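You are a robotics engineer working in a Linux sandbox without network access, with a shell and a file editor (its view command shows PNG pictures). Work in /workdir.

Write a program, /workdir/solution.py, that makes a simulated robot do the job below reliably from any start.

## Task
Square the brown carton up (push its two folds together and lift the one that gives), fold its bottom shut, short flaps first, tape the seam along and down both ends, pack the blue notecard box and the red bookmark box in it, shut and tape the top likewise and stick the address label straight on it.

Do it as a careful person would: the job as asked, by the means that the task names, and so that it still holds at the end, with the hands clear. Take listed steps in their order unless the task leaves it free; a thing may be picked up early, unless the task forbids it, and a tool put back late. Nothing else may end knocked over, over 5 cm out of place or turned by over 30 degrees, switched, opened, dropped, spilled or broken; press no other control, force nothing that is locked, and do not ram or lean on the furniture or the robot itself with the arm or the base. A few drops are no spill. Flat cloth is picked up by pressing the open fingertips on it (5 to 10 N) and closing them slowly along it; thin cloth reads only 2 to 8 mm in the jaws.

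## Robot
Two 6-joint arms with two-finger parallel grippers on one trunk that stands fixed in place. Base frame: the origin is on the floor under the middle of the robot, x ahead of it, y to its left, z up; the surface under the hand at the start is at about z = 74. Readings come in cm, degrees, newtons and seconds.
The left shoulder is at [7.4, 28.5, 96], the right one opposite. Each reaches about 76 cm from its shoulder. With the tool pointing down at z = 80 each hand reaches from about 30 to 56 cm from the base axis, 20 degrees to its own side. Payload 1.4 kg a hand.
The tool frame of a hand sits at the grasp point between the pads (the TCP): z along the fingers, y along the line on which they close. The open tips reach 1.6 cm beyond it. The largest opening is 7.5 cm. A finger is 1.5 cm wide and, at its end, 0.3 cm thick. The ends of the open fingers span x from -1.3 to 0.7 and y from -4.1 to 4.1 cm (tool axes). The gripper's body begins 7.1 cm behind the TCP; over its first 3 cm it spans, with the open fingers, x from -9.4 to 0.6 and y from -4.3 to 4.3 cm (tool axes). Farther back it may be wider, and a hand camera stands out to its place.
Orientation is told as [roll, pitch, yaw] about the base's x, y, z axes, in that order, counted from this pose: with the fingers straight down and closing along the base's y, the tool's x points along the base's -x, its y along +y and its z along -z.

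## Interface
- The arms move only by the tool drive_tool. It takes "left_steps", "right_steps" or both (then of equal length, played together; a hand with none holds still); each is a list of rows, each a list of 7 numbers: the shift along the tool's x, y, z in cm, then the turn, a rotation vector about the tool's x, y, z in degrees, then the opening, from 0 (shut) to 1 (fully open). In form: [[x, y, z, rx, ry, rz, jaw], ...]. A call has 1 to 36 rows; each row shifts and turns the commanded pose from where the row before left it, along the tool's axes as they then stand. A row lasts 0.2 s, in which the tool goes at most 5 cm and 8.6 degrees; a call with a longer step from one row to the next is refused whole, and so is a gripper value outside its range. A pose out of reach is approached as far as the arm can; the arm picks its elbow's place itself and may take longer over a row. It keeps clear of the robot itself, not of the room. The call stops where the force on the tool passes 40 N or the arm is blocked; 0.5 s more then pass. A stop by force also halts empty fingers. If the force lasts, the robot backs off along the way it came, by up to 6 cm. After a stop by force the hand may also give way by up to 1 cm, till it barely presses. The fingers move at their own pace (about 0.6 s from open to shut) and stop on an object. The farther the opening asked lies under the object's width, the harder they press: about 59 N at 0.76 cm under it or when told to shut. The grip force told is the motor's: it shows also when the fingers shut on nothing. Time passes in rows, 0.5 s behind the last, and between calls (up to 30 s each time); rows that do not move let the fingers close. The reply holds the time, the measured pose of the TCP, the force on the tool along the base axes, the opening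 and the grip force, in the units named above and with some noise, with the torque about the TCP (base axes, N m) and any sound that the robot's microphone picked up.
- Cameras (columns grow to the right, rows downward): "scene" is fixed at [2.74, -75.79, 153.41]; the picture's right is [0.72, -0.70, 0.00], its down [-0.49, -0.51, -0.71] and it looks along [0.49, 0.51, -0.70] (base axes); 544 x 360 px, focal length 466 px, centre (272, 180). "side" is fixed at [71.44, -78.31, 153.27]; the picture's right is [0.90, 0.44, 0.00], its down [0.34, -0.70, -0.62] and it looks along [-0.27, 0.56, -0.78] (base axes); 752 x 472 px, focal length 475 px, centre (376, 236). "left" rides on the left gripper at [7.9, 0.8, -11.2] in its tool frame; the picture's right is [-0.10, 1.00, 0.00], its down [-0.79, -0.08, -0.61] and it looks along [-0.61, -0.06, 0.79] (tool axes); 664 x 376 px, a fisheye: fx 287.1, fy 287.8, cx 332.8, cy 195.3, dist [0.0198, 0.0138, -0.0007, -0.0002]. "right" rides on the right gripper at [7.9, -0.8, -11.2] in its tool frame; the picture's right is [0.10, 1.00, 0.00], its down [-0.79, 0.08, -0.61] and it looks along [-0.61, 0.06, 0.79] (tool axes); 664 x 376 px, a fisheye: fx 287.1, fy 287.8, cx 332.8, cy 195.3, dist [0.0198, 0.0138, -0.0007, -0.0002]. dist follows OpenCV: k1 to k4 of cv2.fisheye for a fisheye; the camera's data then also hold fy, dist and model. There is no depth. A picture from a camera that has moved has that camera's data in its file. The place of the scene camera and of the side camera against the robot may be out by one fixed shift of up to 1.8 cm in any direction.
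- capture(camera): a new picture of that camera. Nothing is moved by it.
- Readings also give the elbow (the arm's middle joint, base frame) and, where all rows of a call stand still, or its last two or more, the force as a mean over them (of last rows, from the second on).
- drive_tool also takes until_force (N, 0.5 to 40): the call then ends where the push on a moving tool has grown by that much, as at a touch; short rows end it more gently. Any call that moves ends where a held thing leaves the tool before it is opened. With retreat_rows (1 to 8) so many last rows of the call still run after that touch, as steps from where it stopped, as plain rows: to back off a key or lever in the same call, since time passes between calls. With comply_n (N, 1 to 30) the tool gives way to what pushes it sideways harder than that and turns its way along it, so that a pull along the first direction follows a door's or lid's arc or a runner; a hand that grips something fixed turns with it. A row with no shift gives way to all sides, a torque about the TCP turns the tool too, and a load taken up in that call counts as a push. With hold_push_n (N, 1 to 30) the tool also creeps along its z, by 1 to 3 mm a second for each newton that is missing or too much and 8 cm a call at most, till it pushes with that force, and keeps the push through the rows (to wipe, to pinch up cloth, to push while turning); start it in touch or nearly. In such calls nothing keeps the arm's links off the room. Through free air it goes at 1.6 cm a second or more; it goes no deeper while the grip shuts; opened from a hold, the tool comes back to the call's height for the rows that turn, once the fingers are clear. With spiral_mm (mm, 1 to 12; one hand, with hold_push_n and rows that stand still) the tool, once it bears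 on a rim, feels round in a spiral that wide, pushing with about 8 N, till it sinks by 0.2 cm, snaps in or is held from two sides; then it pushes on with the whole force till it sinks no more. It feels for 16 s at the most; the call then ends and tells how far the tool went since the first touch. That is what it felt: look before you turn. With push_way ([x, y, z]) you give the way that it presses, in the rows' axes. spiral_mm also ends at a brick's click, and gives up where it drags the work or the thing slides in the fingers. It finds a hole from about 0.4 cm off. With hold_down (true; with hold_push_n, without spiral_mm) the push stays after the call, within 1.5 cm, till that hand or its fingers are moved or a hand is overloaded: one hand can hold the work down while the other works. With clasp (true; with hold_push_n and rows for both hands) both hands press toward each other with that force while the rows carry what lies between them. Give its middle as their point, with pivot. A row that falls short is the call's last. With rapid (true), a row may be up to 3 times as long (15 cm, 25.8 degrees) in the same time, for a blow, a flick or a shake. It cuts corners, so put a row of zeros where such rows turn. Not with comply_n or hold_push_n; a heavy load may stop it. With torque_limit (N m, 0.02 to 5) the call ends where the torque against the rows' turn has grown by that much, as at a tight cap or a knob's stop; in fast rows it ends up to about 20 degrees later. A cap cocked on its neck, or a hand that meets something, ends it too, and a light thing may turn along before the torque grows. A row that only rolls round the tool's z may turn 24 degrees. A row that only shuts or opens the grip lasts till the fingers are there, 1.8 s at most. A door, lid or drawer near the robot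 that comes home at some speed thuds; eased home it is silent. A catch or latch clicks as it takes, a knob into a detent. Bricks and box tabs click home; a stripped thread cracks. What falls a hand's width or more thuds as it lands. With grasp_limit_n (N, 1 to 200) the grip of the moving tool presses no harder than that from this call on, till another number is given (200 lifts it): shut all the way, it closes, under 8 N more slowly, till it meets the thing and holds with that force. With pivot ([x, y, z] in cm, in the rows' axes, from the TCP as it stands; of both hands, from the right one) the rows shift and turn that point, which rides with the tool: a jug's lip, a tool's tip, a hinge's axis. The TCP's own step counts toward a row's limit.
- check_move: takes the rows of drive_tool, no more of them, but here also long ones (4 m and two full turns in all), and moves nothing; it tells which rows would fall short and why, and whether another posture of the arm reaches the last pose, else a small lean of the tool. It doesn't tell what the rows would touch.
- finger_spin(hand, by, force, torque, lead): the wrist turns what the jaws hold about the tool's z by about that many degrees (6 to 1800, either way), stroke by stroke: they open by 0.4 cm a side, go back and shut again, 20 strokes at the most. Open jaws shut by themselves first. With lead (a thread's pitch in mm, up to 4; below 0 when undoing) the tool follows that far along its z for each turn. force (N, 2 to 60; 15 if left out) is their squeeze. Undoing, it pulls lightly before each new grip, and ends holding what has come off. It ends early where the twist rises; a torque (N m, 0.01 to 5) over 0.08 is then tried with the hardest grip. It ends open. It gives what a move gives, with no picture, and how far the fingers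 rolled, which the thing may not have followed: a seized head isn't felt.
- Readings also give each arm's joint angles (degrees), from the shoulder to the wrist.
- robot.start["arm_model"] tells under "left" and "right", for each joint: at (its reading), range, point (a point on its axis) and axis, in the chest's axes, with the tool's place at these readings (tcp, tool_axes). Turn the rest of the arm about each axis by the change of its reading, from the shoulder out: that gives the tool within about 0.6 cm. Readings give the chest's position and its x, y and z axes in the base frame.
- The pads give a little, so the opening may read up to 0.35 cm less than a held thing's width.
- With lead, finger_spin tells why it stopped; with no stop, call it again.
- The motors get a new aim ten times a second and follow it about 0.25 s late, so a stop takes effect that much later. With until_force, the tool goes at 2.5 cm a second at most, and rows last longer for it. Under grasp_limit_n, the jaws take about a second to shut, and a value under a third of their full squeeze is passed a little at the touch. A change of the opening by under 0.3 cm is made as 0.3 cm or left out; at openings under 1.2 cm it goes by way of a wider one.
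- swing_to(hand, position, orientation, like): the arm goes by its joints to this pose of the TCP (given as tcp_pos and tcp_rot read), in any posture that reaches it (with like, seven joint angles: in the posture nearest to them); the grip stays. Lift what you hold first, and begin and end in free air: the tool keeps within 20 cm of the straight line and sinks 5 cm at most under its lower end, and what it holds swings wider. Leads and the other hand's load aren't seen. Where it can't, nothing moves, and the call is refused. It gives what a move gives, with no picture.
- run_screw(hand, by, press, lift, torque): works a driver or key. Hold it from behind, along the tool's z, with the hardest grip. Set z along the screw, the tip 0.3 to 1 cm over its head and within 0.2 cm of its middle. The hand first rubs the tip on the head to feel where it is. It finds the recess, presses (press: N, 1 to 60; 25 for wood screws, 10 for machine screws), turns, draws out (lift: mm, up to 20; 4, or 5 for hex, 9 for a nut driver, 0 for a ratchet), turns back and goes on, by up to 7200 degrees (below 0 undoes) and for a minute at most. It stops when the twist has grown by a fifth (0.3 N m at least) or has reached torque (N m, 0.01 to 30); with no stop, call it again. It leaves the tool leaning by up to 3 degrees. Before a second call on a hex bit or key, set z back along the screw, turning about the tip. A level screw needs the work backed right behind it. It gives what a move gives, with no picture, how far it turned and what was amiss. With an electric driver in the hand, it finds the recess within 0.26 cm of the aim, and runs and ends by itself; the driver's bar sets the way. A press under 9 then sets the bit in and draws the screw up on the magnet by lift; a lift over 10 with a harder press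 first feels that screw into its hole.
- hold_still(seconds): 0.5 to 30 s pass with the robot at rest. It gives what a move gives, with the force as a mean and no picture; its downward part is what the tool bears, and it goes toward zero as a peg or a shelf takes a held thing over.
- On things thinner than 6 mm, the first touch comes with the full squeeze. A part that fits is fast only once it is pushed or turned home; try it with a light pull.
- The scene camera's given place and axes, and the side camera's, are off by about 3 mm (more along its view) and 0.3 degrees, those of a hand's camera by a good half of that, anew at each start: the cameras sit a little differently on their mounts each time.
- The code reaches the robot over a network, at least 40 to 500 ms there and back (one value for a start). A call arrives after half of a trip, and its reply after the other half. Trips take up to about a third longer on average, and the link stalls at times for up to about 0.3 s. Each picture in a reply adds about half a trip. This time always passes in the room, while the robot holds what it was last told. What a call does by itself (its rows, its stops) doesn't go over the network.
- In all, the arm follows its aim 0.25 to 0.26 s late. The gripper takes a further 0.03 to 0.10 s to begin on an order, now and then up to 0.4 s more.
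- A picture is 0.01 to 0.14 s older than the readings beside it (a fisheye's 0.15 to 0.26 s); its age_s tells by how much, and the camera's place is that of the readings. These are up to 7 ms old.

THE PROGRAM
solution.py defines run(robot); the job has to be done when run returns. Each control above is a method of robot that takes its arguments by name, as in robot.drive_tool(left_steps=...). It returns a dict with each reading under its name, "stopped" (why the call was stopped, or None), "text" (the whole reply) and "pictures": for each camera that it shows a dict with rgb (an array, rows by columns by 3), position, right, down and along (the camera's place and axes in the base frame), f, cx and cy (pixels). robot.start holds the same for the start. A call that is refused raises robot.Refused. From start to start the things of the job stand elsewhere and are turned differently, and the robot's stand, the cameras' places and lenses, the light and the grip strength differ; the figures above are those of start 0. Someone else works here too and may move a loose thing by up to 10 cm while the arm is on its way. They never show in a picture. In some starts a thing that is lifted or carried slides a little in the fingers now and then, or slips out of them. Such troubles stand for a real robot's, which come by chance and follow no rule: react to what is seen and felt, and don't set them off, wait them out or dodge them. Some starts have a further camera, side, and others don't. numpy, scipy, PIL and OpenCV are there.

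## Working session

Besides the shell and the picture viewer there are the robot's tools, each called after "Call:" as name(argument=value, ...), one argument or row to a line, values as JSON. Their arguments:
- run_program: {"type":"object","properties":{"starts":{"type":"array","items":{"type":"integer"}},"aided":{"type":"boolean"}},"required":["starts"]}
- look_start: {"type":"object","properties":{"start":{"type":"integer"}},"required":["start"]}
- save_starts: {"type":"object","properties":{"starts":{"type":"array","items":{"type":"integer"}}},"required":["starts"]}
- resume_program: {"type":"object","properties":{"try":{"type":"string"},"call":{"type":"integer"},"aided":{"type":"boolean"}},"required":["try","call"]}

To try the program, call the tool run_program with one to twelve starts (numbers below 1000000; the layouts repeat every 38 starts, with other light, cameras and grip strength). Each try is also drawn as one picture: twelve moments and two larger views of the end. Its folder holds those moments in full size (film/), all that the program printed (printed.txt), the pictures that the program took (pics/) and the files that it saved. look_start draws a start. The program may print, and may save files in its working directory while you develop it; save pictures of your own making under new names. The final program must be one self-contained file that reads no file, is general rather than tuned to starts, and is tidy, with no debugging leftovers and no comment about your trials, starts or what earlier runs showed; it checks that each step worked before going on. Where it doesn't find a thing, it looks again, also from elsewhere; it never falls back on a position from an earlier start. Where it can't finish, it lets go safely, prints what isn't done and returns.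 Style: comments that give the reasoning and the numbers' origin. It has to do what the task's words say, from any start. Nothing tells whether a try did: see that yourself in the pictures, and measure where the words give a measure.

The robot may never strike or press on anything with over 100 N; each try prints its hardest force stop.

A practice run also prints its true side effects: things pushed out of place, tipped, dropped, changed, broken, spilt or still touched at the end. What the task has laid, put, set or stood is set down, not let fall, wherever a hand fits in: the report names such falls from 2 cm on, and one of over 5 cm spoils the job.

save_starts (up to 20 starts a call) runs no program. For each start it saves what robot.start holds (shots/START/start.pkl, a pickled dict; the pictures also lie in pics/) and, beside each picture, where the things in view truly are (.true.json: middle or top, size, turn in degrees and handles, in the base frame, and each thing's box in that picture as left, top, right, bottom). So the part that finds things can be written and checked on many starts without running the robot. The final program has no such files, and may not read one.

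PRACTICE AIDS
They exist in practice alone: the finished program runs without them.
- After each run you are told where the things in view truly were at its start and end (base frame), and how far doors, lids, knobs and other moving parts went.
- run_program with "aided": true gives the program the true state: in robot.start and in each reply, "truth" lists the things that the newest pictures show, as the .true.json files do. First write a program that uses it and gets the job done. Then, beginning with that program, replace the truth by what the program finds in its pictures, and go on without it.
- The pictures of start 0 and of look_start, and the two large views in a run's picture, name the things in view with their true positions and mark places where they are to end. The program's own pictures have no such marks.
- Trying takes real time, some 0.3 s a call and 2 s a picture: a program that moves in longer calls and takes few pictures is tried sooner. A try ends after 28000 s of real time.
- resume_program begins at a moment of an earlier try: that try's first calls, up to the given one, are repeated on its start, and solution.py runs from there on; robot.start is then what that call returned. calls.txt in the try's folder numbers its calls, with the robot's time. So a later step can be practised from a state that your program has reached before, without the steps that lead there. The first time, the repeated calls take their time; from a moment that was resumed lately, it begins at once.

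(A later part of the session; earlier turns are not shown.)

```bash
cd /workdir && ls && cat x/e.py
```

```text
dev
lg
pics
pv
runs
shots
solution.py
src
start0
v
vw
x
def views(a,h,n,W,rng):
    o=[]
    while len(o)<n:
        R=pointing(rng.uniform(-90,70)*(1 if h=='left' else -1),rng.uniform(0,70),rng.uniform(-110,110))
        tgt=vec(rng.uniform(38,66),rng.uniform(-30,15),74)
        cam=tgt-R@unit([-.3,0,.95])*rng.uniform(25,45); A=Aim(cam-R@vec(7.9,0,-11.2),R,1)
        q=a.joints(h,A)
        if slack(q)>10 and a.clearance(h,q,W,1)>5: o.append((q,A))
    return tour(a,h,o)
def tour(a,h,o):
    q=a.joints(h); r=[]
    while o:
        i=np.argmin([np.abs(x-q).max() for x,_ in o]); q,A=o.pop(i); r.append(A)
    return r
def run(robot):
    a=begin(robot); rng=np.random.default_rng(1)
    W=things()+[Box(vec(80,-20,90),np.eye(3),vec(12,30,16))]
    a.travel('left',Aim(vec(25,45,100),pointing(20,10),1),W)
    for A in views(a,'right',12,W,rng):
        a.travel('right',A,W); S.hold_still(seconds=.5); cap('right')
    a.travel('right',Aim(vec(30,-50,100),pointing(0,10),1),W); S.hold_still(seconds=.5); cap('right')
    for A in views(a,'left',12,W,rng):
        a.travel('left',A,W); S.hold_still(seconds=.5); cap('left')
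    a.travel('left',Aim(vec(25,45,100),pointing(20,10),1),W); cap('scene')
    t=S.T['red tape gun']; G=turned(Z*t['yaw']); P=vec(t['centre'])+G@vec(14.3,-5.15,0)
    gp,gR=lib.grip(0,20,20.5); A=Aim(P+G@gp,G@gR,.7); h='right'
    a.travel(h,A.shifted(Z*9),W); a.move(right=A); cap('right'); a.grip(h,0); a.load[h]=gunload(gp,gR)
    a.move(right=replace(A,jaw=0).shifted(Z*10)); cap('right')
    W=things(['red tape gun'])+[Box(vec(80,-20,90),np.eye(3),vec(12,30,16))]
    o=[]
    while len(o)<30:
        q=rng.uniform([-50,-30,40,-70,-70,-100],[65,60,140,70,70,100]); P=Posture(h,q)
        if a.clearance(h,q,W,.3)>6 and P.place[2]<115 and 25<P.place[0]<58 and P.place[1]>-60: o.append((q,Aim(P.place,P.turn,0)))
    try:
        for A in tour(a,h,o):
            a.travel(h,A,W); S.hold_still(seconds=.5); cap('right')
    except GiveUp as e: print(e)
```

```bash
cd /workdir && cat src/00_head.py src/10_arm.py
```

```text
"""Square a flat carton up, close and tape its bottom, pack it, close and tape its top, label it.

Lengths are in cm, angles in degrees, forces in N, all in the robot's base frame.
"""
from dataclasses import dataclass, field, replace

import cv2
import numpy as np
from scipy.optimize import least_squares
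from scipy.spatial.transform import Rotation

X, Y, Z = np.eye(3)
HANDS = ("left", "right")
TABLE = 74.0


class GiveUp(Exception):
    """A step could not be done; the message says which."""


class Slipped(GiveUp):
    """What a hand carried has left its fingers."""


# ---------------------------------------------------------------- geometry

def vec(*values):
    return np.array(values if len(values) > 1 else values[0], float)


def unit(v):
    return vec(v) / np.linalg.norm(v)


def sin(degrees):
    return np.sin(np.radians(degrees))


def cos(degrees):
    return np.cos(np.radians(degrees))


def wrap(degrees, period=360):
    return (degrees + period / 2) % period - period / 2


def heading(v):
    return np.degrees(np.arctan2(v[1], v[0]))


def level(degrees):
    """The level direction with that heading."""
    return vec(cos(degrees), sin(degrees), 0)


def turned(turn):
    """The matrix of a rotation vector given in degrees."""
    return Rotation.from_rotvec(vec(turn), degrees=True).as_matrix()


def turn_of(matrix):
    return Rotation.from_matrix(matrix).as_rotvec(degrees=True)


def axes(z, x):
    """Tool axes with z along the fingers and x as near to the given x as can be."""
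    z = unit(z)
    x = unit(x - z * (z @ x))
    return np.c_[x, np.cross(z, x), z]


DOWN = np.diag([-1.0, 1.0, -1.0])


def pointing(towards, tilt, roll=0):
    """Fingers tilted from straight down towards a heading; at roll 0 the camera is behind them."""
    return turned(Z * towards) @ turned(-Y * tilt) @ DOWN @ turned(Z * roll)


@dataclass
class Box:
    centre: np.ndarray
    axes: np.ndarray
    half: np.ndarray

    def distance(self, points):
        out = np.abs((points - self.centre) @ self.axes) - self.half
        return np.linalg.norm(np.maximum(out, 0), axis=-1) + np.minimum(out.max(axis=-1), 0)

    def corners(self):
        signs = vec([(x, y, z) for x in (-1, 1) for y in (-1, 1) for z in (-1, 1)])
        return self.centre + (signs * self.half) @ self.axes.T


def on_table(place, yaw, size):
    return Box(vec(place[0], place[1], TABLE + size[2] / 2), turned(Z * yaw), vec(size) / 2)


# ---------------------------------------------------------------- the arms

# Lengths and limits as robot.start["arm_model"] gives them. The joints are counted alike for
# both arms: heading, shoulder, elbow, wrist pitch, wrist yaw (0 = straight), roll.
SHOULDER = {"left": vec(6, 30, 96), "right": vec(6, -30, 96)}
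UPPER_ARM, FOREARM, ELBOW_SET, WRIST_LINK = 26.4, 25.23, 13.76, 7.42
TCP_FROM_WRIST = vec(4.46, 0, 16.6)
LOWEST = vec(-140, -88, 15, -88, -88, -118)
HIGHEST = vec(140, 118, 175, 88, 88, 118)
# N cm per degree: how far the joints trail their command under a load.
STIFFNESS = vec(140, 140, 140, 18, 18, 18)
TIP = vec(0, 0, 1.6)
OPENING = 7.5
# The beam that carries the arms.
CHEST = Box(vec(0, 0, 84), np.eye(3), vec(16, 45, 5))


def joints_for(hand, place, turn):
    wrist = place - turn @ TCP_FROM_WRIST - SHOULDER[hand]
    out = level(heading(wrist))
    fingers = turn[:, 2]
    pitch = np.arctan2(fingers @ out, -fingers[2])
    reach = wrist @ out - 2 - WRIST_LINK * np.sin(pitch)
    height = wrist[2] + WRIST_LINK * np.cos(pitch)
    span = (reach ** 2 + height ** 2 - UPPER_ARM ** 2 - FOREARM ** 2) / (2 * UPPER_ARM * FOREARM)
    bend = np.arccos(np.clip(span, -1, 1))
    lean = np.arctan2(reach, height) - np.arctan2(FOREARM * np.sin(bend),
                                                  UPPER_ARM + FOREARM * np.cos(bend))
    back = -out * np.cos(pitch) - Z * np.sin(pitch)
    yaw = np.arcsin(np.clip(fingers[1] * out[0] - fingers[0] * out[1], -1, 1))
    roll = np.arctan2(turn[:, 0] @ np.cross(fingers, back), turn[:, 0] @ back)
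    q = np.degrees([0, lean, bend, np.pi - pitch - lean - bend, yaw, roll])
    return q + vec(heading(wrist), 0, ELBOW_SET, -ELBOW_SET, 0, 0)


def slack(q):
    """Degrees left to the nearest joint limit; below 0 the pose is out of reach."""
    return np.minimum(q - LOWEST, HIGHEST - q).min(axis=-1)


class Posture:
    """Where the links are, for one set of joint angles or a whole array of them."""

    def __init__(self, hand, q):
        a = np.moveaxis(q, -1, 0)[..., None]
        out = X * cos(a[0]) + Y * sin(a[0])
        side = np.cross(Z, out)

        def in_plane(from_up):
            return out * sin(from_up) + Z * cos(from_up)

        self.hand = hand
        self.shoulder = SHOULDER[hand] + 2 * out
        self.elbow = self.shoulder + UPPER_ARM * in_plane(a[1])
        self.forearm_root = self.elbow + 6 * in_plane(a[1] + a[2] - 90)
        self.knuckle = self.elbow + FOREARM * in_plane(a[1] + a[2] - ELBOW_SET)
        link = in_plane(a[1] + a[2] + a[3])
        self.front = in_plane(a[1] + a[2] + a[3] - 90)
        self.wrist = self.knuckle + WRIST_LINK * link
        z = link * cos(a[4]) + side * sin(a[4])
        x = -self.front * cos(a[5]) - np.cross(z, self.front) * sin(a[5])
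        self.turn = np.stack([x, np.cross(z, x), z], axis=-1)
        self.place = self.wrist + self.turn @ TCP_FROM_WRIST
        self.joint_axes = (Z, side, side, side, self.front, z)

    def torques(self, force, point):
        pivots = (SHOULDER[self.hand], self.shoulder, self.elbow, self.knuckle, self.wrist, self.wrist)
        return vec([axis @ np.cross(point - pivot, force) for axis, pivot in zip(self.joint_axes, pivots)])

    def balls(self, in_hand):
        """Centres and radii of balls that fill the arm; in_hand lists those of the tool."""
        links = [(self.shoulder + (self.elbow - self.shoulder) * k, 4.5) for k in (0.3, 0.55, 0.8, 1)]
        links += [(self.forearm_root + (self.knuckle - self.forearm_root) * k, 3.8)
                  for k in np.linspace(0, 1, 6)]
        links += [(self.wrist + 6 * self.front, 4.3), (self.knuckle + 4 * self.front, 3)]
        held = self.place[..., None, :] + in_hand[:, :3] @ np.swapaxes(self.turn, -1, -2)
        centres = np.concatenate([np.stack([c for c, _ in links], axis=-2), held], axis=-2)
        return centres, np.r_[[r for _, r in links], in_hand[:, 3]]


def hand_balls(jaw):
    """The gripper as balls (x, y, z, radius in the tool frame): wedge fingers, body, camera."""
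    gap = jaw * OPENING / 2
    balls = [(-4.46, 0, z, 3.2) for z in (-11, -14, -17)]
    balls += [(2, 0, -12.5, 1), (4.5, 0, -12.5, 1), (8.3, 0, -12.6, 2.1)]
    for s in (-1, 1):
        balls += [(x, s * 2.8, -8.6, 1.9) for x in (-7.9, -4.4, -0.9)]
        balls += [(-0.2, s * (gap + 0.15), 0.9, 0.7), (-0.6, s * (gap + 0.3), -0.8, 1.1)]
        balls += [(x, s * (0.8 * gap + 0.5), -3, 1.3) for x in (-0.6, -2.6)]
        balls += [(x, s * (0.6 * gap + 0.9), -5.6, 1.5) for x in (-0.8, -4.4)]
    return vec(balls)


@dataclass
class Aim:
    """A pose for the TCP, the force that the tool is to exert there, and the jaws' opening."""
    place: np.ndarray
    turn: np.ndarray
    jaw: float = None
    force: np.ndarray = field(default_factory=lambda: np.zeros(3))
    contact: np.ndarray = field(default_factory=TIP.copy)

    def shifted(self, by):
        return replace(self, place=self.place + by)

    def backed(self, by):
        return Aim(self.place - by * self.turn[:, 2], self.turn, self.jaw)

    def towards(self, other, k):
        return Aim(self.place + k * (other.place - self.place),
                   self.turn @ turned(k * turn_of(self.turn.T @ other.turn)),
                   other.jaw, self.force + k * (other.force - self.force), other.contact)

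    @property
    def tip(self):
        return self.place + self.turn @ TIP


def tips_at(point, turn, jaw=None, force=(0, 0, 0)):
    return Aim(point - turn @ TIP, turn, jaw, vec(force))


@dataclass
class Load:
    """What a hand carries, in its tool frame."""
    weight: float = 0.0
    centre: np.ndarray = field(default_factory=lambda: np.zeros(3))
    balls: np.ndarray = field(default_factory=lambda: np.zeros((0, 4)))


class Arms:
    """Moves the arms to absolute poses, allowing for their softness and keeping clear of things."""

    def __init__(self, robot):
        self.robot = robot
        self.reply = robot.start
        self.load = {hand: Load() for hand in HANDS}
        self.aim = {hand: self.measured(hand) for hand in HANDS}
        self.command = dict(self.aim)
        self.random = np.random.default_rng(0)

    def measured(self, hand):
        turn = Rotation.from_euler("xyz", self.reply[hand + "_tcp_rot"], degrees=True).as_matrix()
        return Aim(vec(self.reply[hand + "_tcp_pos"]), turn @ DOWN, min(1.0, self.width(hand) / OPENING))

    def width(self, hand):
        return max(0.0, self.reply[hand + "_grip_width"])

    def joints(self, hand, aim=None):
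        aim = aim or self.aim[hand]
        return joints_for(hand, aim.place, aim.turn)

    def command_for(self, hand, aim):
        """The joints are springs: to exert a force, command them that far beyond the pose."""
        q = self.joints(hand, aim)
        if slack(q) < -1:
            raise GiveUp(f"the {hand} hand cannot reach {aim.place.round()}")
        posture, load = Posture(hand, q), self.load[hand]
        torque = posture.torques(aim.force, aim.place + aim.turn @ aim.contact)
        torque += posture.torques(load.weight * Z, aim.place + aim.turn @ load.centre)
        posture = Posture(hand, np.clip(q + torque / STIFFNESS, LOWEST + 1.5, HIGHEST - 1.5))
        return Aim(posture.place, posture.turn, aim.jaw)

    def move(self, step=2.0, turn=6.0, options=None, **ways):
        """Run through lists of aims, one list a hand, together; False if the robot stopped early."""
        ways = {hand: way if isinstance(way, list) else [way] for hand, way in ways.items()}
        rows = {hand: [] for hand in ways}
        last = {hand: (self.aim[hand], self.command[hand]) for hand in ways}
        for aims in zip(*ways.values()):
            new, count = {}, 1
            for hand, aim in zip(ways, aims):
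                aim = replace(aim, jaw=last[hand][0].jaw) if aim.jaw is None else aim
                new[hand] = (aim, self.command_for(hand, aim))
                before, after = last[hand][1], new[hand][1]
                count = max(count, np.linalg.norm(after.place - before.place) / step,
                            np.linalg.norm(turn_of(before.turn.T @ after.turn)) / turn)
            count = int(np.ceil(count - 1e-6))
            for hand in ways:
                rows[hand] += [tuple(a.towards(b, k / count) for a, b in zip(last[hand], new[hand]))
                               for k in range(1, count + 1)]
            last = new
        for first in range(0, len(rows[hand]), 36):
            if not self.send({hand: r[first:first + 36] for hand, r in rows.items()}, options or {}):
                return False
        return True

    def send(self, rows, options):
        steps = {}
        for hand, pairs in rows.items():
            steps[hand + "_steps"] = []
            for aim, command in pairs:
                before = self.command[hand]
                row = [*((command.place - before.place) @ before.turn),
                       *turn_of(before.turn.T @ command.turn), command.jaw]
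                steps[hand + "_steps"].append([float(v) for v in row])
                self.aim[hand], self.command[hand] = aim, command
        self.reply = self.robot.drive_tool(**steps, **options)
        stopped = self.reply["stopped"] or any("out of reach" in key for key in self.reply)
        if stopped:
            # After a stop the robot counts its rows from where the tools stand.
            for hand in HANDS if self.reply["stopped"] else rows:
                self.command[hand] = replace(self.measured(hand), jaw=self.aim[hand].jaw)
            for hand in rows:
                self.aim[hand] = self.command[hand]
            if "left the tool" in (self.reply["stopped"] or "") and any(self.load[h].weight for h in rows):
                raise Slipped(self.reply["stopped"])
        return not stopped

    def grip(self, hand, jaw, **options):
        """Open or shut the jaws and return what they then hold."""
        self.move(options=options, **{hand: replace(self.aim[hand], jaw=jaw)})
        return self.width(hand)

    def balls(self, hand, q, jaw=None):
        in_hand = hand_balls(self.aim[hand].jaw if jaw is None else jaw)
        return Posture(hand, q).balls(np.r_[in_hand, self.load[hand].balls])

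    def clearance(self, hand, q, boxes, jaw=None, other_arm=True):
        """The least gap between that arm, at joint angles q, and the boxes, the chest and its twin."""
        centres, radii = self.balls(hand, q, jaw)
        gaps = [(box.distance(centres) - radii).min(axis=-1) for box in boxes]
        gaps.append((CHEST.distance(centres[..., 2:, :]) - radii[2:]).min(axis=-1))
        if other_arm:
            other = HANDS[hand == "left"]
            twin, twin_radii = self.balls(other, self.joints(other))
            apart = np.linalg.norm(centres[..., None, :] - twin, axis=-1)
            gaps.append((apart - radii[:, None] - twin_radii).min(axis=(-1, -2)) - 1)
        return np.min(gaps, axis=0)

    def route(self, hand, goal, boxes, jaw, margin):
        """Joint-space corners of a short way to the goal that keeps the margin, or None."""
        start = self.joints(hand)
        lever = vec(1, 1, 0.8, 0.5, 0.45, 0.3)
        ends = [(q, self.clearance(hand, q, boxes, jaw) - 0.3) for q in (start, goal)]

        def length(a, b):
            return np.linalg.norm((a - b) * lever, axis=-1)

        def free(a, b):
            q = np.linspace(a, b, int(length(a, b) / 2.5) + 2)
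            # Close to its ends the way may be as tight as they are.
            need = np.min([gap + 0.12 * length(q, end) for end, gap in ends], axis=0)
            return (self.clearance(hand, q, boxes, jaw) >= np.minimum(need, margin)).all()

        if free(start, goal):
            return [start, goal]
        for spread in (15, 30, 45):
            mix = self.random.uniform(-0.1, 1.1, (400, 1))
            via = start + mix * (goal - start) + self.random.normal(0, spread, (400, 6))
            via = via[slack(via) > 6]
            via = via[self.clearance(hand, via, boxes, jaw) > margin]
            via = via[np.argsort(length(via, start) + length(via, goal))][:70]
            near, far = [], []
            for q in via:
                from_start, to_goal = free(start, q), free(q, goal)
                if from_start and to_goal:
                    return [start, q, goal]
                near += [q] * bool(from_start)
                far += [q] * bool(to_goal)
            pairs = sorted(((a, b) for a in near for b in far),
                           key=lambda p: length(start, p[0]) + length(*p) + length(p[1], goal))
            for a, b in pairs[:80]:
                if free(a, b):
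                    return [start, a, b, goal]
        return None

    def travel(self, hand, aim, boxes):
        """Go through free air to the aim."""
        goal = self.joints(hand, aim)
        if slack(goal) < 0:
            raise GiveUp(f"the {hand} hand cannot reach {aim.place.round()}")
        jaw = self.aim[hand].jaw if aim.jaw is None else aim.jaw
        widest = max(jaw, self.aim[hand].jaw)
        for _ in range(3):
            # The tool cuts corners and trails its command by up to 2 cm in a quick move.
            corners = self.route(hand, goal, boxes, widest, 3) or self.route(hand, goal, boxes, widest, 1)
            if corners is None:
                break
            way = []
            for a, b in zip(corners, corners[1:]):
                posture = Posture(hand, np.linspace(a, b, int(np.abs(a - b).max() / 4) + 2)[1:])
                way += [Aim(p, t, jaw) for p, t in zip(posture.place, posture.turn)]
            if self.move(step=4.5, turn=8.4, **{hand: way}):
                return
        raise GiveUp(f"the {hand} hand finds no free way to {aim.place.round()}")
```

```bash
cd /workdir && cat dev/harness.py && cat dev/build.py && wc -l lib.py dev/*.py x/*.py
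```

```text
# ================= dev harness (never part of the final program) =================
import sys,os,glob,pickle,copy
sys.path.insert(0,'/workdir/dev')
import lib
np.set_printoptions(precision=2,suppress=True,linewidth=170)
LIVE=os.getcwd().startswith('/workdir/runs')
def _plain(a): return {h:(v.place,v.turn,v.jaw,v.force,v.contact) for h,v in a.items()}
class Spy:
    def __init__(s,robot):
        s.robot=robot; s.start=robot.start; s.Refused=robot.Refused; s.T={}; s.arms=None; s.r=robot.start; s.note(robot.start)
    def note(s,r):
        for t in r.get('truth',[]) or []: s.T[t['name']]=t
        if 't' in r: s.r=r
        if LIVE:
            st={} if s.arms is None else {'aim':_plain(s.arms.aim),'command':_plain(s.arms.command),'load':{h:(l.weight,l.centre,l.balls) for h,l in s.arms.load.items()}}
            with open('replies.pkl','ab') as f: pickle.dump(({k:v for k,v in r.items() if k not in('pictures','text')},st),f)
        if r.get('stopped'): print('   STOP',r['stopped'])
        if r.get('heard'): print('   HEARD',r['heard'])
        for k in r:
            if 'reach' in k or 'short' in k: print('   SHORT',k,r[k])
        return r
    def __getattr__(s,n):
        return lambda **kw:s.note(getattr(s.robot,n)(**kw))
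def begin(robot,run=None,jaw=None):
    global S,ARMS
    if LIVE: sys.stdout=open('log.txt','w',buffering=1)
    S=Spy(robot); ARMS=a=Arms(S); S.arms=a
    if run is not None:
        t=robot.start['t']; rs=lib.replies(run)
        start=int(glob.glob(f'/workdir/runs/{run:03d}_*')[0].split('start')[-1]); import json
        old={t['name']:t for f in glob.glob(f'/workdir/shots/{start%38}/pics/*.true.json') for t in json.load(open(f))['things']}
        for r,_ in rs:
            if r.get('t',0)<t+.06: old.update({x['name']:x for x in r.get('truth',[])})
        S.T={**old,**S.T}
        c=[c for r,c in rs if r.get('t') is not None and r['t']<t+0.06 and c][-1]
        if 'aim' in c:
            a.load={h:Load(*v) for h,v in c['load'].items()}
            if not robot.start.get('stopped'):
                a.aim={h:Aim(*v) for h,v in c['aim'].items()}; a.command={h:Aim(*v) for h,v in c['command'].items()}
        else:
            a.aim={h:Aim(*c[h],j) for h,j in zip(HANDS,jaw)}; a.command=dict(a.aim)
    return a
def cap(*cs):
    for c in cs: p=S.capture(camera=c)['pictures'][c]
    return p
def f1(v): return '['+' '.join(f'{x:.1f}' for x in v)+']'
def tframe():
    """truth: centre, long axis d (right->left wall), n (front->back), u (bottom->top)"""
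    g=lambda n:vec(S.T['brown carton '+n]['centre'])
    L,R=g('left wall'),g('right wall'); c=(L+R)/2
    return c,unit(L-R),unit(g('back wall')-c),-unit(S.T['brown carton back wall']['axis'])
def st(tag='',hands=HANDS,carton=True):
    o=tag
    if carton:
        c,d,n,u=tframe(); g=lambda n:f"{S.T['brown carton '+n]['now']:.0f}"
        o+=f" c{f1(c)} hd{heading(d):.0f} dz{d[2]:.2f} th{np.degrees(np.arctan2(-u[2],u@np.cross(d,Z))):.0f} sh{g('left wall')} B:"+','.join(g(w+' bottom flap') for w in('left','right','front','back'))+' T:'+','.join(g(w+' top flap') for w in('left','right','front','back'))
    for h in([hands] if isinstance(hands,str) else hands):
        m=ARMS.measured(h)
        o+=f" {h[0].upper()}{f1(m.tip)} e{f1(m.tip-ARMS.aim[h].tip)} F{f1(S.r[h+'_wrist_force'])} w{S.r[h+'_grip_width']:.1f}"
    print(o)
def things(skip=()):
    """truth boxes of everything but the carton, and the table"""
    o=[Box(vec(60,0,TABLE-5),np.eye(3),vec(42,120,5))]
    for n,t in S.T.items():
        if n in skip or 'carton' in n and n!='carton leaflet' or 'size' not in t or 'centre' not in t: continue
        if n=='carton leaflet': continue
        o.append(Box(vec(t['centre']),turned(Z*t['yaw']),vec(t['size'])/2+(0,0,.05)))
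    return o
def tube():
    c,d,n,u=tframe(); n=unit(np.cross(u,d)); return Box(c,np.c_[d,n,u],vec(10.9,7.6,12.2))
def hinge(n): return vec(S.T['brown carton '+n]['pivot'])
def ang(n): return S.T['brown carton '+n]['now']
def push(h):
    """force that the tool exerts at its tip and the left-over moment, from how far the joints trail the command"""
    m=ARMS.measured(h); q=ARMS.joints(h,m); P=Posture(h,q)
    tau=(ARMS.joints(h,ARMS.command[h])-q)*STIFFNESS
    J=vec([P.torques(e,m.tip) for e in np.eye(3)]).T; w=1/vec(100,100,100,15,15,15)
    return np.linalg.lstsq(J*w[:,None],tau*w,rcond=None)[0]
def fold(H,i,R,phi,jaw,F,r=5.6,down=0):
    """outer pad on a flap hinged at H that folds towards i"""
    side=-np.sign(i@R[:,1])*(jaw*3.75)*Y
    A=tips_at(H+r*(i*sin(phi)+Z*cos(phi))+.2*(Z*sin(phi)-i*cos(phi))-R@side,R,jaw,F*(i*cos(phi)-Z*sin(phi))-Z*down); A.contact=TIP+side
    return A
GUNB=vec([(x,3.45,0,1.8) for x in(-28,-25,-22,-19)]+[(-10+3*cos(k),6.05+3*sin(k),z,2.4) for k in range(0,360,60) for z in(-.8,.8)]+[(-1,1,z,2.2) for z in(-1,1)]+[(-4,1.5,0,2.5),(-16,2.5,0,2.5)])
GP,GR=lib.grip(1,15,20)
def gunload(gp,gR): return Load(4.3,(vec(-11,5,0)-gp)@gR,np.c_[(GUNB[:,:3]-gp)@gR,GUNB[:,3]])
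def gaim(P,G,F=(0,0,0)): return Aim(P+G@GP,G@GR,0,vec(F),-GP@GR)
def gnow():
    m=ARMS.measured('right'); G=m.turn@GR.T; return m.place-G@GP,G
def glog(tag=''):
    P,G=gnow(); t=S.T['red tape gun']
    print(tag,'roller',f1(P),'true-read',f1(vec(t['centre'])-(P+G@vec(-14.3,5.15,0))),'F',f1(S.r['right_wrist_force']),[{k:v for k,v in t.items() if k!='box'} for n,t in S.T.items() if 'tape' in n and n!='red tape gun'] or '')
def gtrue():
    """true roller place and gun axes from centre, handle and tilt"""
    t=S.T['red tape gun']; P,G=gnow(); v=vec(t['handles'][0])-t['centre']
    def res(w):
        R=turned(w)@G; return np.r_[R@vec(-9.34,-1.7,0)-v,(np.degrees(np.arccos(R[2,2]))-t['tilt'])*.1,w*.002]
    R=turned(least_squares(res,np.zeros(3)).x)@G
    return vec(t['centre'])+R@vec(14.3,-5.15,0),R
"""python3 dev/build.py [experiment.py]: solution.py = src/*.py (+ the dev harness and an experiment)"""
import sys,glob
s=''.join(open(f).read() for f in sorted(glob.glob('/workdir/src/*.py')))
open('/workdir/dev/core.py','w').write(s)
if len(sys.argv)>1: s+='\n'+open('/workdir/dev/harness.py').read()+'\n'+open(sys.argv[1]).read()
open('/workdir/solution.py','w').write(s.rstrip()+'\n')
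    6 dev/build.py
  385 dev/core.py
   13 dev/cs.py
   32 dev/gs.py
   99 dev/harness.py
  343 dev/lib.py
   45 dev/mock.py
   37 x/e.py
  960 totalwc: lib.py: No such file or directory
```

Call:
run_program(
  starts=[17,21,33],
  aided=true,
)

```text
start 17: the program ran to its end; ended at 343 s after 175 calls; force stops 0; side effects: order gun is still touched; picture: runs/053_start17/film.png
truly, at the start (base frame, cm): brown carton middle [38.0, -10.3, 74.2], turned -67.0 degrees; blue notecard box middle [39.5, 10.7, 75.6], turned 97.0 degrees; brown carton inside top [34.1, -11.9, 81.6], turned -67.0 degrees; red bookmark box middle [45.7, 23.7, 75.3], turned -98.0 degrees; address label middle [54.7, 11.3, 81.5], turned -117.0 degrees; brown carton left bottom flap middle [29.2, -10.5, 74.8], turned to 0.0 degrees (shut 90.0, open 0.0); brown carton front bottom flap middle [30.1, -13.6, 74.2], turned to 0.0 degrees (shut 90.0, open 0.0); brown carton left wall middle [36.7, -7.3, 74.8], turned to 2.0 degrees (shut 90.0, open 0.0); brown carton back bottom flap middle [35.8, -26.9, 75.1], turned to 0.0 degrees (shut 90.0, open 0.0); brown carton left top flap middle [44.1, -4.1, 74.8], turned to 0.0 degrees (shut 90.0, open 0.0); brown carton front top flap middle [45.8, -6.9, 74.2], turned to 0.0 degrees (shut 90.0, open 0.0); brown carton back wall middle [43.6, -23.6, 75.1], turned to 178.0 degrees (shut 90.0, open 0.0); brown carton back top flap middle [51.5, -20.2, 75.1], turned to 0.0 degrees (shut 90.0, open 0.0); brown carton right top flap middle [52.4, -23.4, 74.4], turned to -0.0 degrees (shut 90.0, open 0.0); label feeder middle [57.8, 9.7, 77.7], turned -117.0 degrees; red tape gun middle [44.5, -47.6, 76.9], turned 10.0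 degrees
truly, at the end (base frame, cm): brown carton middle [38.0, -10.3, 74.2], turned -67.0 degrees; blue notecard box middle [39.5, 10.7, 75.6], turned 97.0 degrees; brown carton inside top [34.1, -11.9, 81.6], turned -67.0 degrees; red bookmark box middle [45.7, 23.7, 75.3], turned -98.0 degrees; address label middle [54.7, 11.3, 81.5], turned -117.0 degrees; red tape gun middle [56.4, -4.7, 94.6], turned 96.0 degrees; brown carton back top flap middle [51.5, -20.2, 75.1], turned to 0.0 degrees (shut 90.0, open 0.0); brown carton front top flap middle [45.8, -6.9, 74.2], turned to 0.0 degrees (shut 90.0, open 0.0); brown carton right top flap middle [52.4, -23.4, 74.4], turned to -0.0 degrees (shut 90.0, open 0.0); brown carton left top flap middle [44.1, -4.1, 74.8], turned to 0.0 degrees (shut 90.0, open 0.0); label feeder middle [57.8, 9.7, 77.7], turned -117.0 degrees; brown carton back wall middle [43.6, -23.6, 75.1], turned to 178.0 degrees (shut 90.0, open 0.0); carton leaflet middle [78.0, -27.0, 87.3], turned -100.0 degrees; brown carton left wall middle [36.7, -7.3, 74.8], turned to 2.0 degrees (shut 90.0, open 0.0); brown carton back bottom flap middle [35.8, -26.9, 75.1], turned to 0.0 degrees (shut 90.0, open 0.0); brown carton front bottom flap middle [30.1, -13.6, 74.2], turned to 0.0 degrees (shut 90.0, open 0.0)
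truly, parts that move: brown carton left bottom flap turns from 90 (shut) to 0 (open) degrees: 0 at the start, 0 to 0 on the way, 0 at the end; brown carton front bottom flap turns from 90 (shut) to 0 (open) degrees: 0 at the start, 0 to 0 on the way, 0 at the end; brown carton left wall turns from 90 (shut) to 0 (open) degrees: 2 at the start, 2 to 2 on the way, 2 at the end; brown carton back bottom flap turns from 90 (shut) to 0 (open) degrees: 0 at the start, 0 to 0 on the way, 0 at the end; brown carton left top flap turns from 90 (shut) to 0 (open) degrees: 0 at the start, 0 to 0 on the way, 0 at the end; brown carton front top flap turns from 90 (shut) to 0 (open) degrees: 0 at the start, 0 to 0 on the way, 0 at the end; brown carton back wall turns from 90 (shut) to 0 (open) degrees: 178 at the start, 178 to 178 on the way, 178 at the end; brown carton back top flap turns from 90 (shut) to 0 (open) degrees: 0 at the start, 0 to 0 on the way, 0 at the end

start 21: the program ran to its end; ended at 166 s after 118 calls; force stops 0; side effects: none; picture: runs/053_start21/film.png
truly, at the start (base frame, cm): brown carton middle [46.4, -8.5, 74.2], turned -83.0 degrees; blue notecard box middle [51.0, 19.8, 75.6], turned 103.0 degrees; brown carton inside top [42.2, -9.0, 81.6], turned -83.0 degrees; red bookmark box middle [39.8, 17.4, 75.3], turned -173.0 degrees; address label middle [67.8, 4.6, 81.5], turned -98.0 degrees; brown carton front bottom flap middle [38.0, -9.6, 74.2], turned to 0.0 degrees (shut 90.0, open 0.0); brown carton left bottom flap middle [37.9, -6.3, 74.8], turned to 0.0 degrees (shut 90.0, open 0.0); brown carton back bottom flap middle [39.8, -24.0, 75.1], turned to 0.0 degrees (shut 90.0, open 0.0); brown carton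 right bottom flap middle [40.6, -27.1, 74.4], turned to -0.0 degrees (shut 90.0, open 0.0); brown carton left wall middle [46.0, -5.3, 74.8], turned to 2.0 degrees (shut 90.0, open 0.0); brown carton back wall middle [48.3, -22.9, 75.1], turned to 178.0 degrees (shut 90.0, open 0.0); brown carton right wall middle [48.7, -26.1, 74.4], turned to 2.0 degrees (shut 90.0, open 0.0); brown carton left top flap middle [54.0, -4.2, 74.8], turned to 0.0 degrees (shut 90.0, open 0.0); brown carton front top flap middle [54.9, -7.4, 74.2], turned to 0.0 degrees (shut 90.0, open 0.0); brown carton back top flap middle [56.7, -21.8, 75.1], turned to 0.0 degrees (shut 90.0, open 0.0); brown carton right top flap middle [56.7, -25.1, 74.4], turned to -0.0 degrees (shut 90.0, open 0.0)
truly, at the end (base frame, cm): brown carton middle [46.4, -8.5, 74.2], turned -83.0 degrees; blue notecard box middle [51.0, 19.8, 75.6], turned 103.0 degrees; brown carton inside top [42.2, -9.0, 81.6], turned -83.0 degrees; red bookmark box middle [39.8, 17.4, 75.3], turned -173.0 degrees; address label middle [67.8, 4.6, 81.5], turned -98.0 degrees; red tape gun middle [40.0, -67.7, 80.9], turned -103.0 degrees; brown carton right bottom flap middle [40.6, -27.1, 74.4], turned to -0.0 degrees (shut 90.0, open 0.0); brown carton right wall middle [48.7, -26.1, 74.4], turned to 2.0 degrees (shut 90.0, open 0.0); brown carton back bottom flap middle [39.8, -24.0, 75.1], turned to 0.0 degrees (shut 90.0, open 0.0); brown carton back wall middle [48.3, -22.9, 75.1], turned to 178.0 degrees (shut 90.0, open 0.0); brown carton right top flap middle [56.7, -25.1, 74.4], turned to -0.0 degrees (shut 90.0, open 0.0); brown carton back top flap middle [56.7, -21.8, 75.1], turned to 0.0 degrees (shut 90.0,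 open 0.0)
truly, parts that move: brown carton front bottom flap turns from 90 (shut) to 0 (open) degrees: 0 at the start, 0 to 0 on the way, 0 at the end; brown carton left bottom flap turns from 90 (shut) to 0 (open) degrees: 0 at the start, 0 to 0 on the way, 0 at the end; brown carton back bottom flap turns from 90 (shut) to 0 (open) degrees: 0 at the start, 0 to 0 on the way, 0 at the end; brown carton right bottom flap turns from 90 (shut) to 0 (open) degrees: -0 at the start, -0 to -0 on the way, -0 at the end; brown carton left wall turns from 90 (shut) to 0 (open) degrees: 2 at the start, 2 to 2 on the way, 2 at the end; brown carton back wall turns from 90 (shut) to 0 (open) degrees: 178 at the start, 178 to 178 on the way, 178 at the end; brown carton right wall turns from 90 (shut) to 0 (open) degrees: 2 at the start, 2 to 2 on the way, 2 at the end; brown carton left top flap turns from 90 (shut) to 0 (open) degrees: 0 at the start, 0 to 0 on the way, 0 at the end

start 33: the program ran to its end; ended at 277 s after 176 calls; force stops 0; side effects: order gun is still touched; picture: runs/053_start33/film.png
truly, at the start (base frame, cm): brown carton middle [46.6, -14.8, 74.2], turned -90.0 degrees; blue notecard box middle [41.0, 21.1, 75.6], turned 99.0 degrees; brown carton inside top [42.4, -14.8, 81.6], turned -90.0 degrees; red bookmark box middle [41.6, 9.8, 75.3], turned 139.0 degrees; address label middle [56.7, 9.0, 81.5], turned -90.0 degrees; brown carton left bottom flap middle [38.5, -11.5, 74.8], turned to 0.0 degrees (shut 90.0, open 0.0); brown carton front bottom flap middle [38.1, -14.8, 74.2], turned to 0.0 degrees (shut 90.0, open 0.0); brown carton left wall middle [46.6, -11.5, 74.8], turned to 2.0 degrees (shut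 90.0, open 0.0); brown carton back bottom flap middle [38.1, -29.2, 75.1], turned to 0.0 degrees (shut 90.0, open 0.0); brown carton back wall middle [46.6, -29.2, 75.1], turned to 178.0 degrees (shut 90.0, open 0.0); brown carton left top flap middle [54.7, -11.5, 74.8], turned to 0.0 degrees (shut 90.0, open 0.0); brown carton front top flap middle [55.1, -14.8, 74.2], turned to 0.0 degrees (shut 90.0, open 0.0); brown carton right wall middle [46.6, -32.5, 74.4], turned to 2.0 degrees (shut 90.0, open 0.0); brown carton back top flap middle [55.1, -29.2, 75.1], turned to 0.0 degrees (shut 90.0, open 0.0); label feeder middle [60.2, 9.0, 77.7], turned -90.0 degrees
truly, at the end (base frame, cm): brown carton middle [46.6, -14.8, 74.2], turned -90.0 degrees; blue notecard box middle [41.0, 21.1, 75.6], turned 99.0 degrees; brown carton inside top [42.4, -14.8, 81.6], turned -90.0 degrees; red bookmark box middle [41.6, 9.8, 75.3], turned 139.0 degrees; address label middle [56.7, 9.0, 81.5], turned -90.0 degrees; red tape gun middle [56.6, -4.2, 95.4], turned 92.0 degrees; brown carton left top flap middle [54.7, -11.5, 74.8], turned to 0.0 degrees (shut 90.0, open 0.0); brown carton front top flap middle [55.1, -14.8, 74.2], turned to 0.0 degrees (shut 90.0, open 0.0); brown carton left wall middle [46.6, -11.5, 74.8], turned to 2.0 degrees (shut 90.0, open 0.0); label feeder middle [60.2, 9.0, 77.7], turned -90.0 degrees; brown carton left bottom flap middle [38.5, -11.5, 74.8], turned to 0.0 degrees (shut 90.0, open 0.0); brown carton back top flap middle [55.1, -29.2, 75.1], turned to 0.0 degrees (shut 90.0, open 0.0); brown carton front bottom flap middle [38.1, -14.8, 74.2], turned to 0.0 degrees (shut 90.0, open 0.0); brown carton back wall middle [46.6, -29.2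, 75.1], turned to 178.0 degrees (shut 90.0, open 0.0); brown carton right wall middle [46.6, -32.5, 74.4], turned to 2.0 degrees (shut 90.0, open 0.0); brown carton back bottom flap middle [38.1, -29.2, 75.1], turned to 0.0 degrees (shut 90.0, open 0.0)
truly, parts that move: brown carton left bottom flap turns from 90 (shut) to 0 (open) degrees: 0 at the start, 0 to 0 on the way, 0 at the end; brown carton front bottom flap turns from 90 (shut) to 0 (open) degrees: 0 at the start, 0 to 0 on the way, 0 at the end; brown carton left wall turns from 90 (shut) to 0 (open) degrees: 2 at the start, 2 to 2 on the way, 2 at the end; brown carton back bottom flap turns from 90 (shut) to 0 (open) degrees: 0 at the start, 0 to 0 on the way, 0 at the end; brown carton back wall turns from 90 (shut) to 0 (open) degrees: 178 at the start, 178 to 178 on the way, 178 at the end; brown carton left top flap turns from 90 (shut) to 0 (open) degrees: 0 at the start, 0 to 0 on the way, 0 at the end; brown carton front top flap turns from 90 (shut) to 0 (open) degrees: 0 at the start, 0 to 0 on the way, 0 at the end; brown carton right wall turns from 90 (shut) to 0 (open) degrees: 2 at the start, 2 to 2 on the way, 2 at the end
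```

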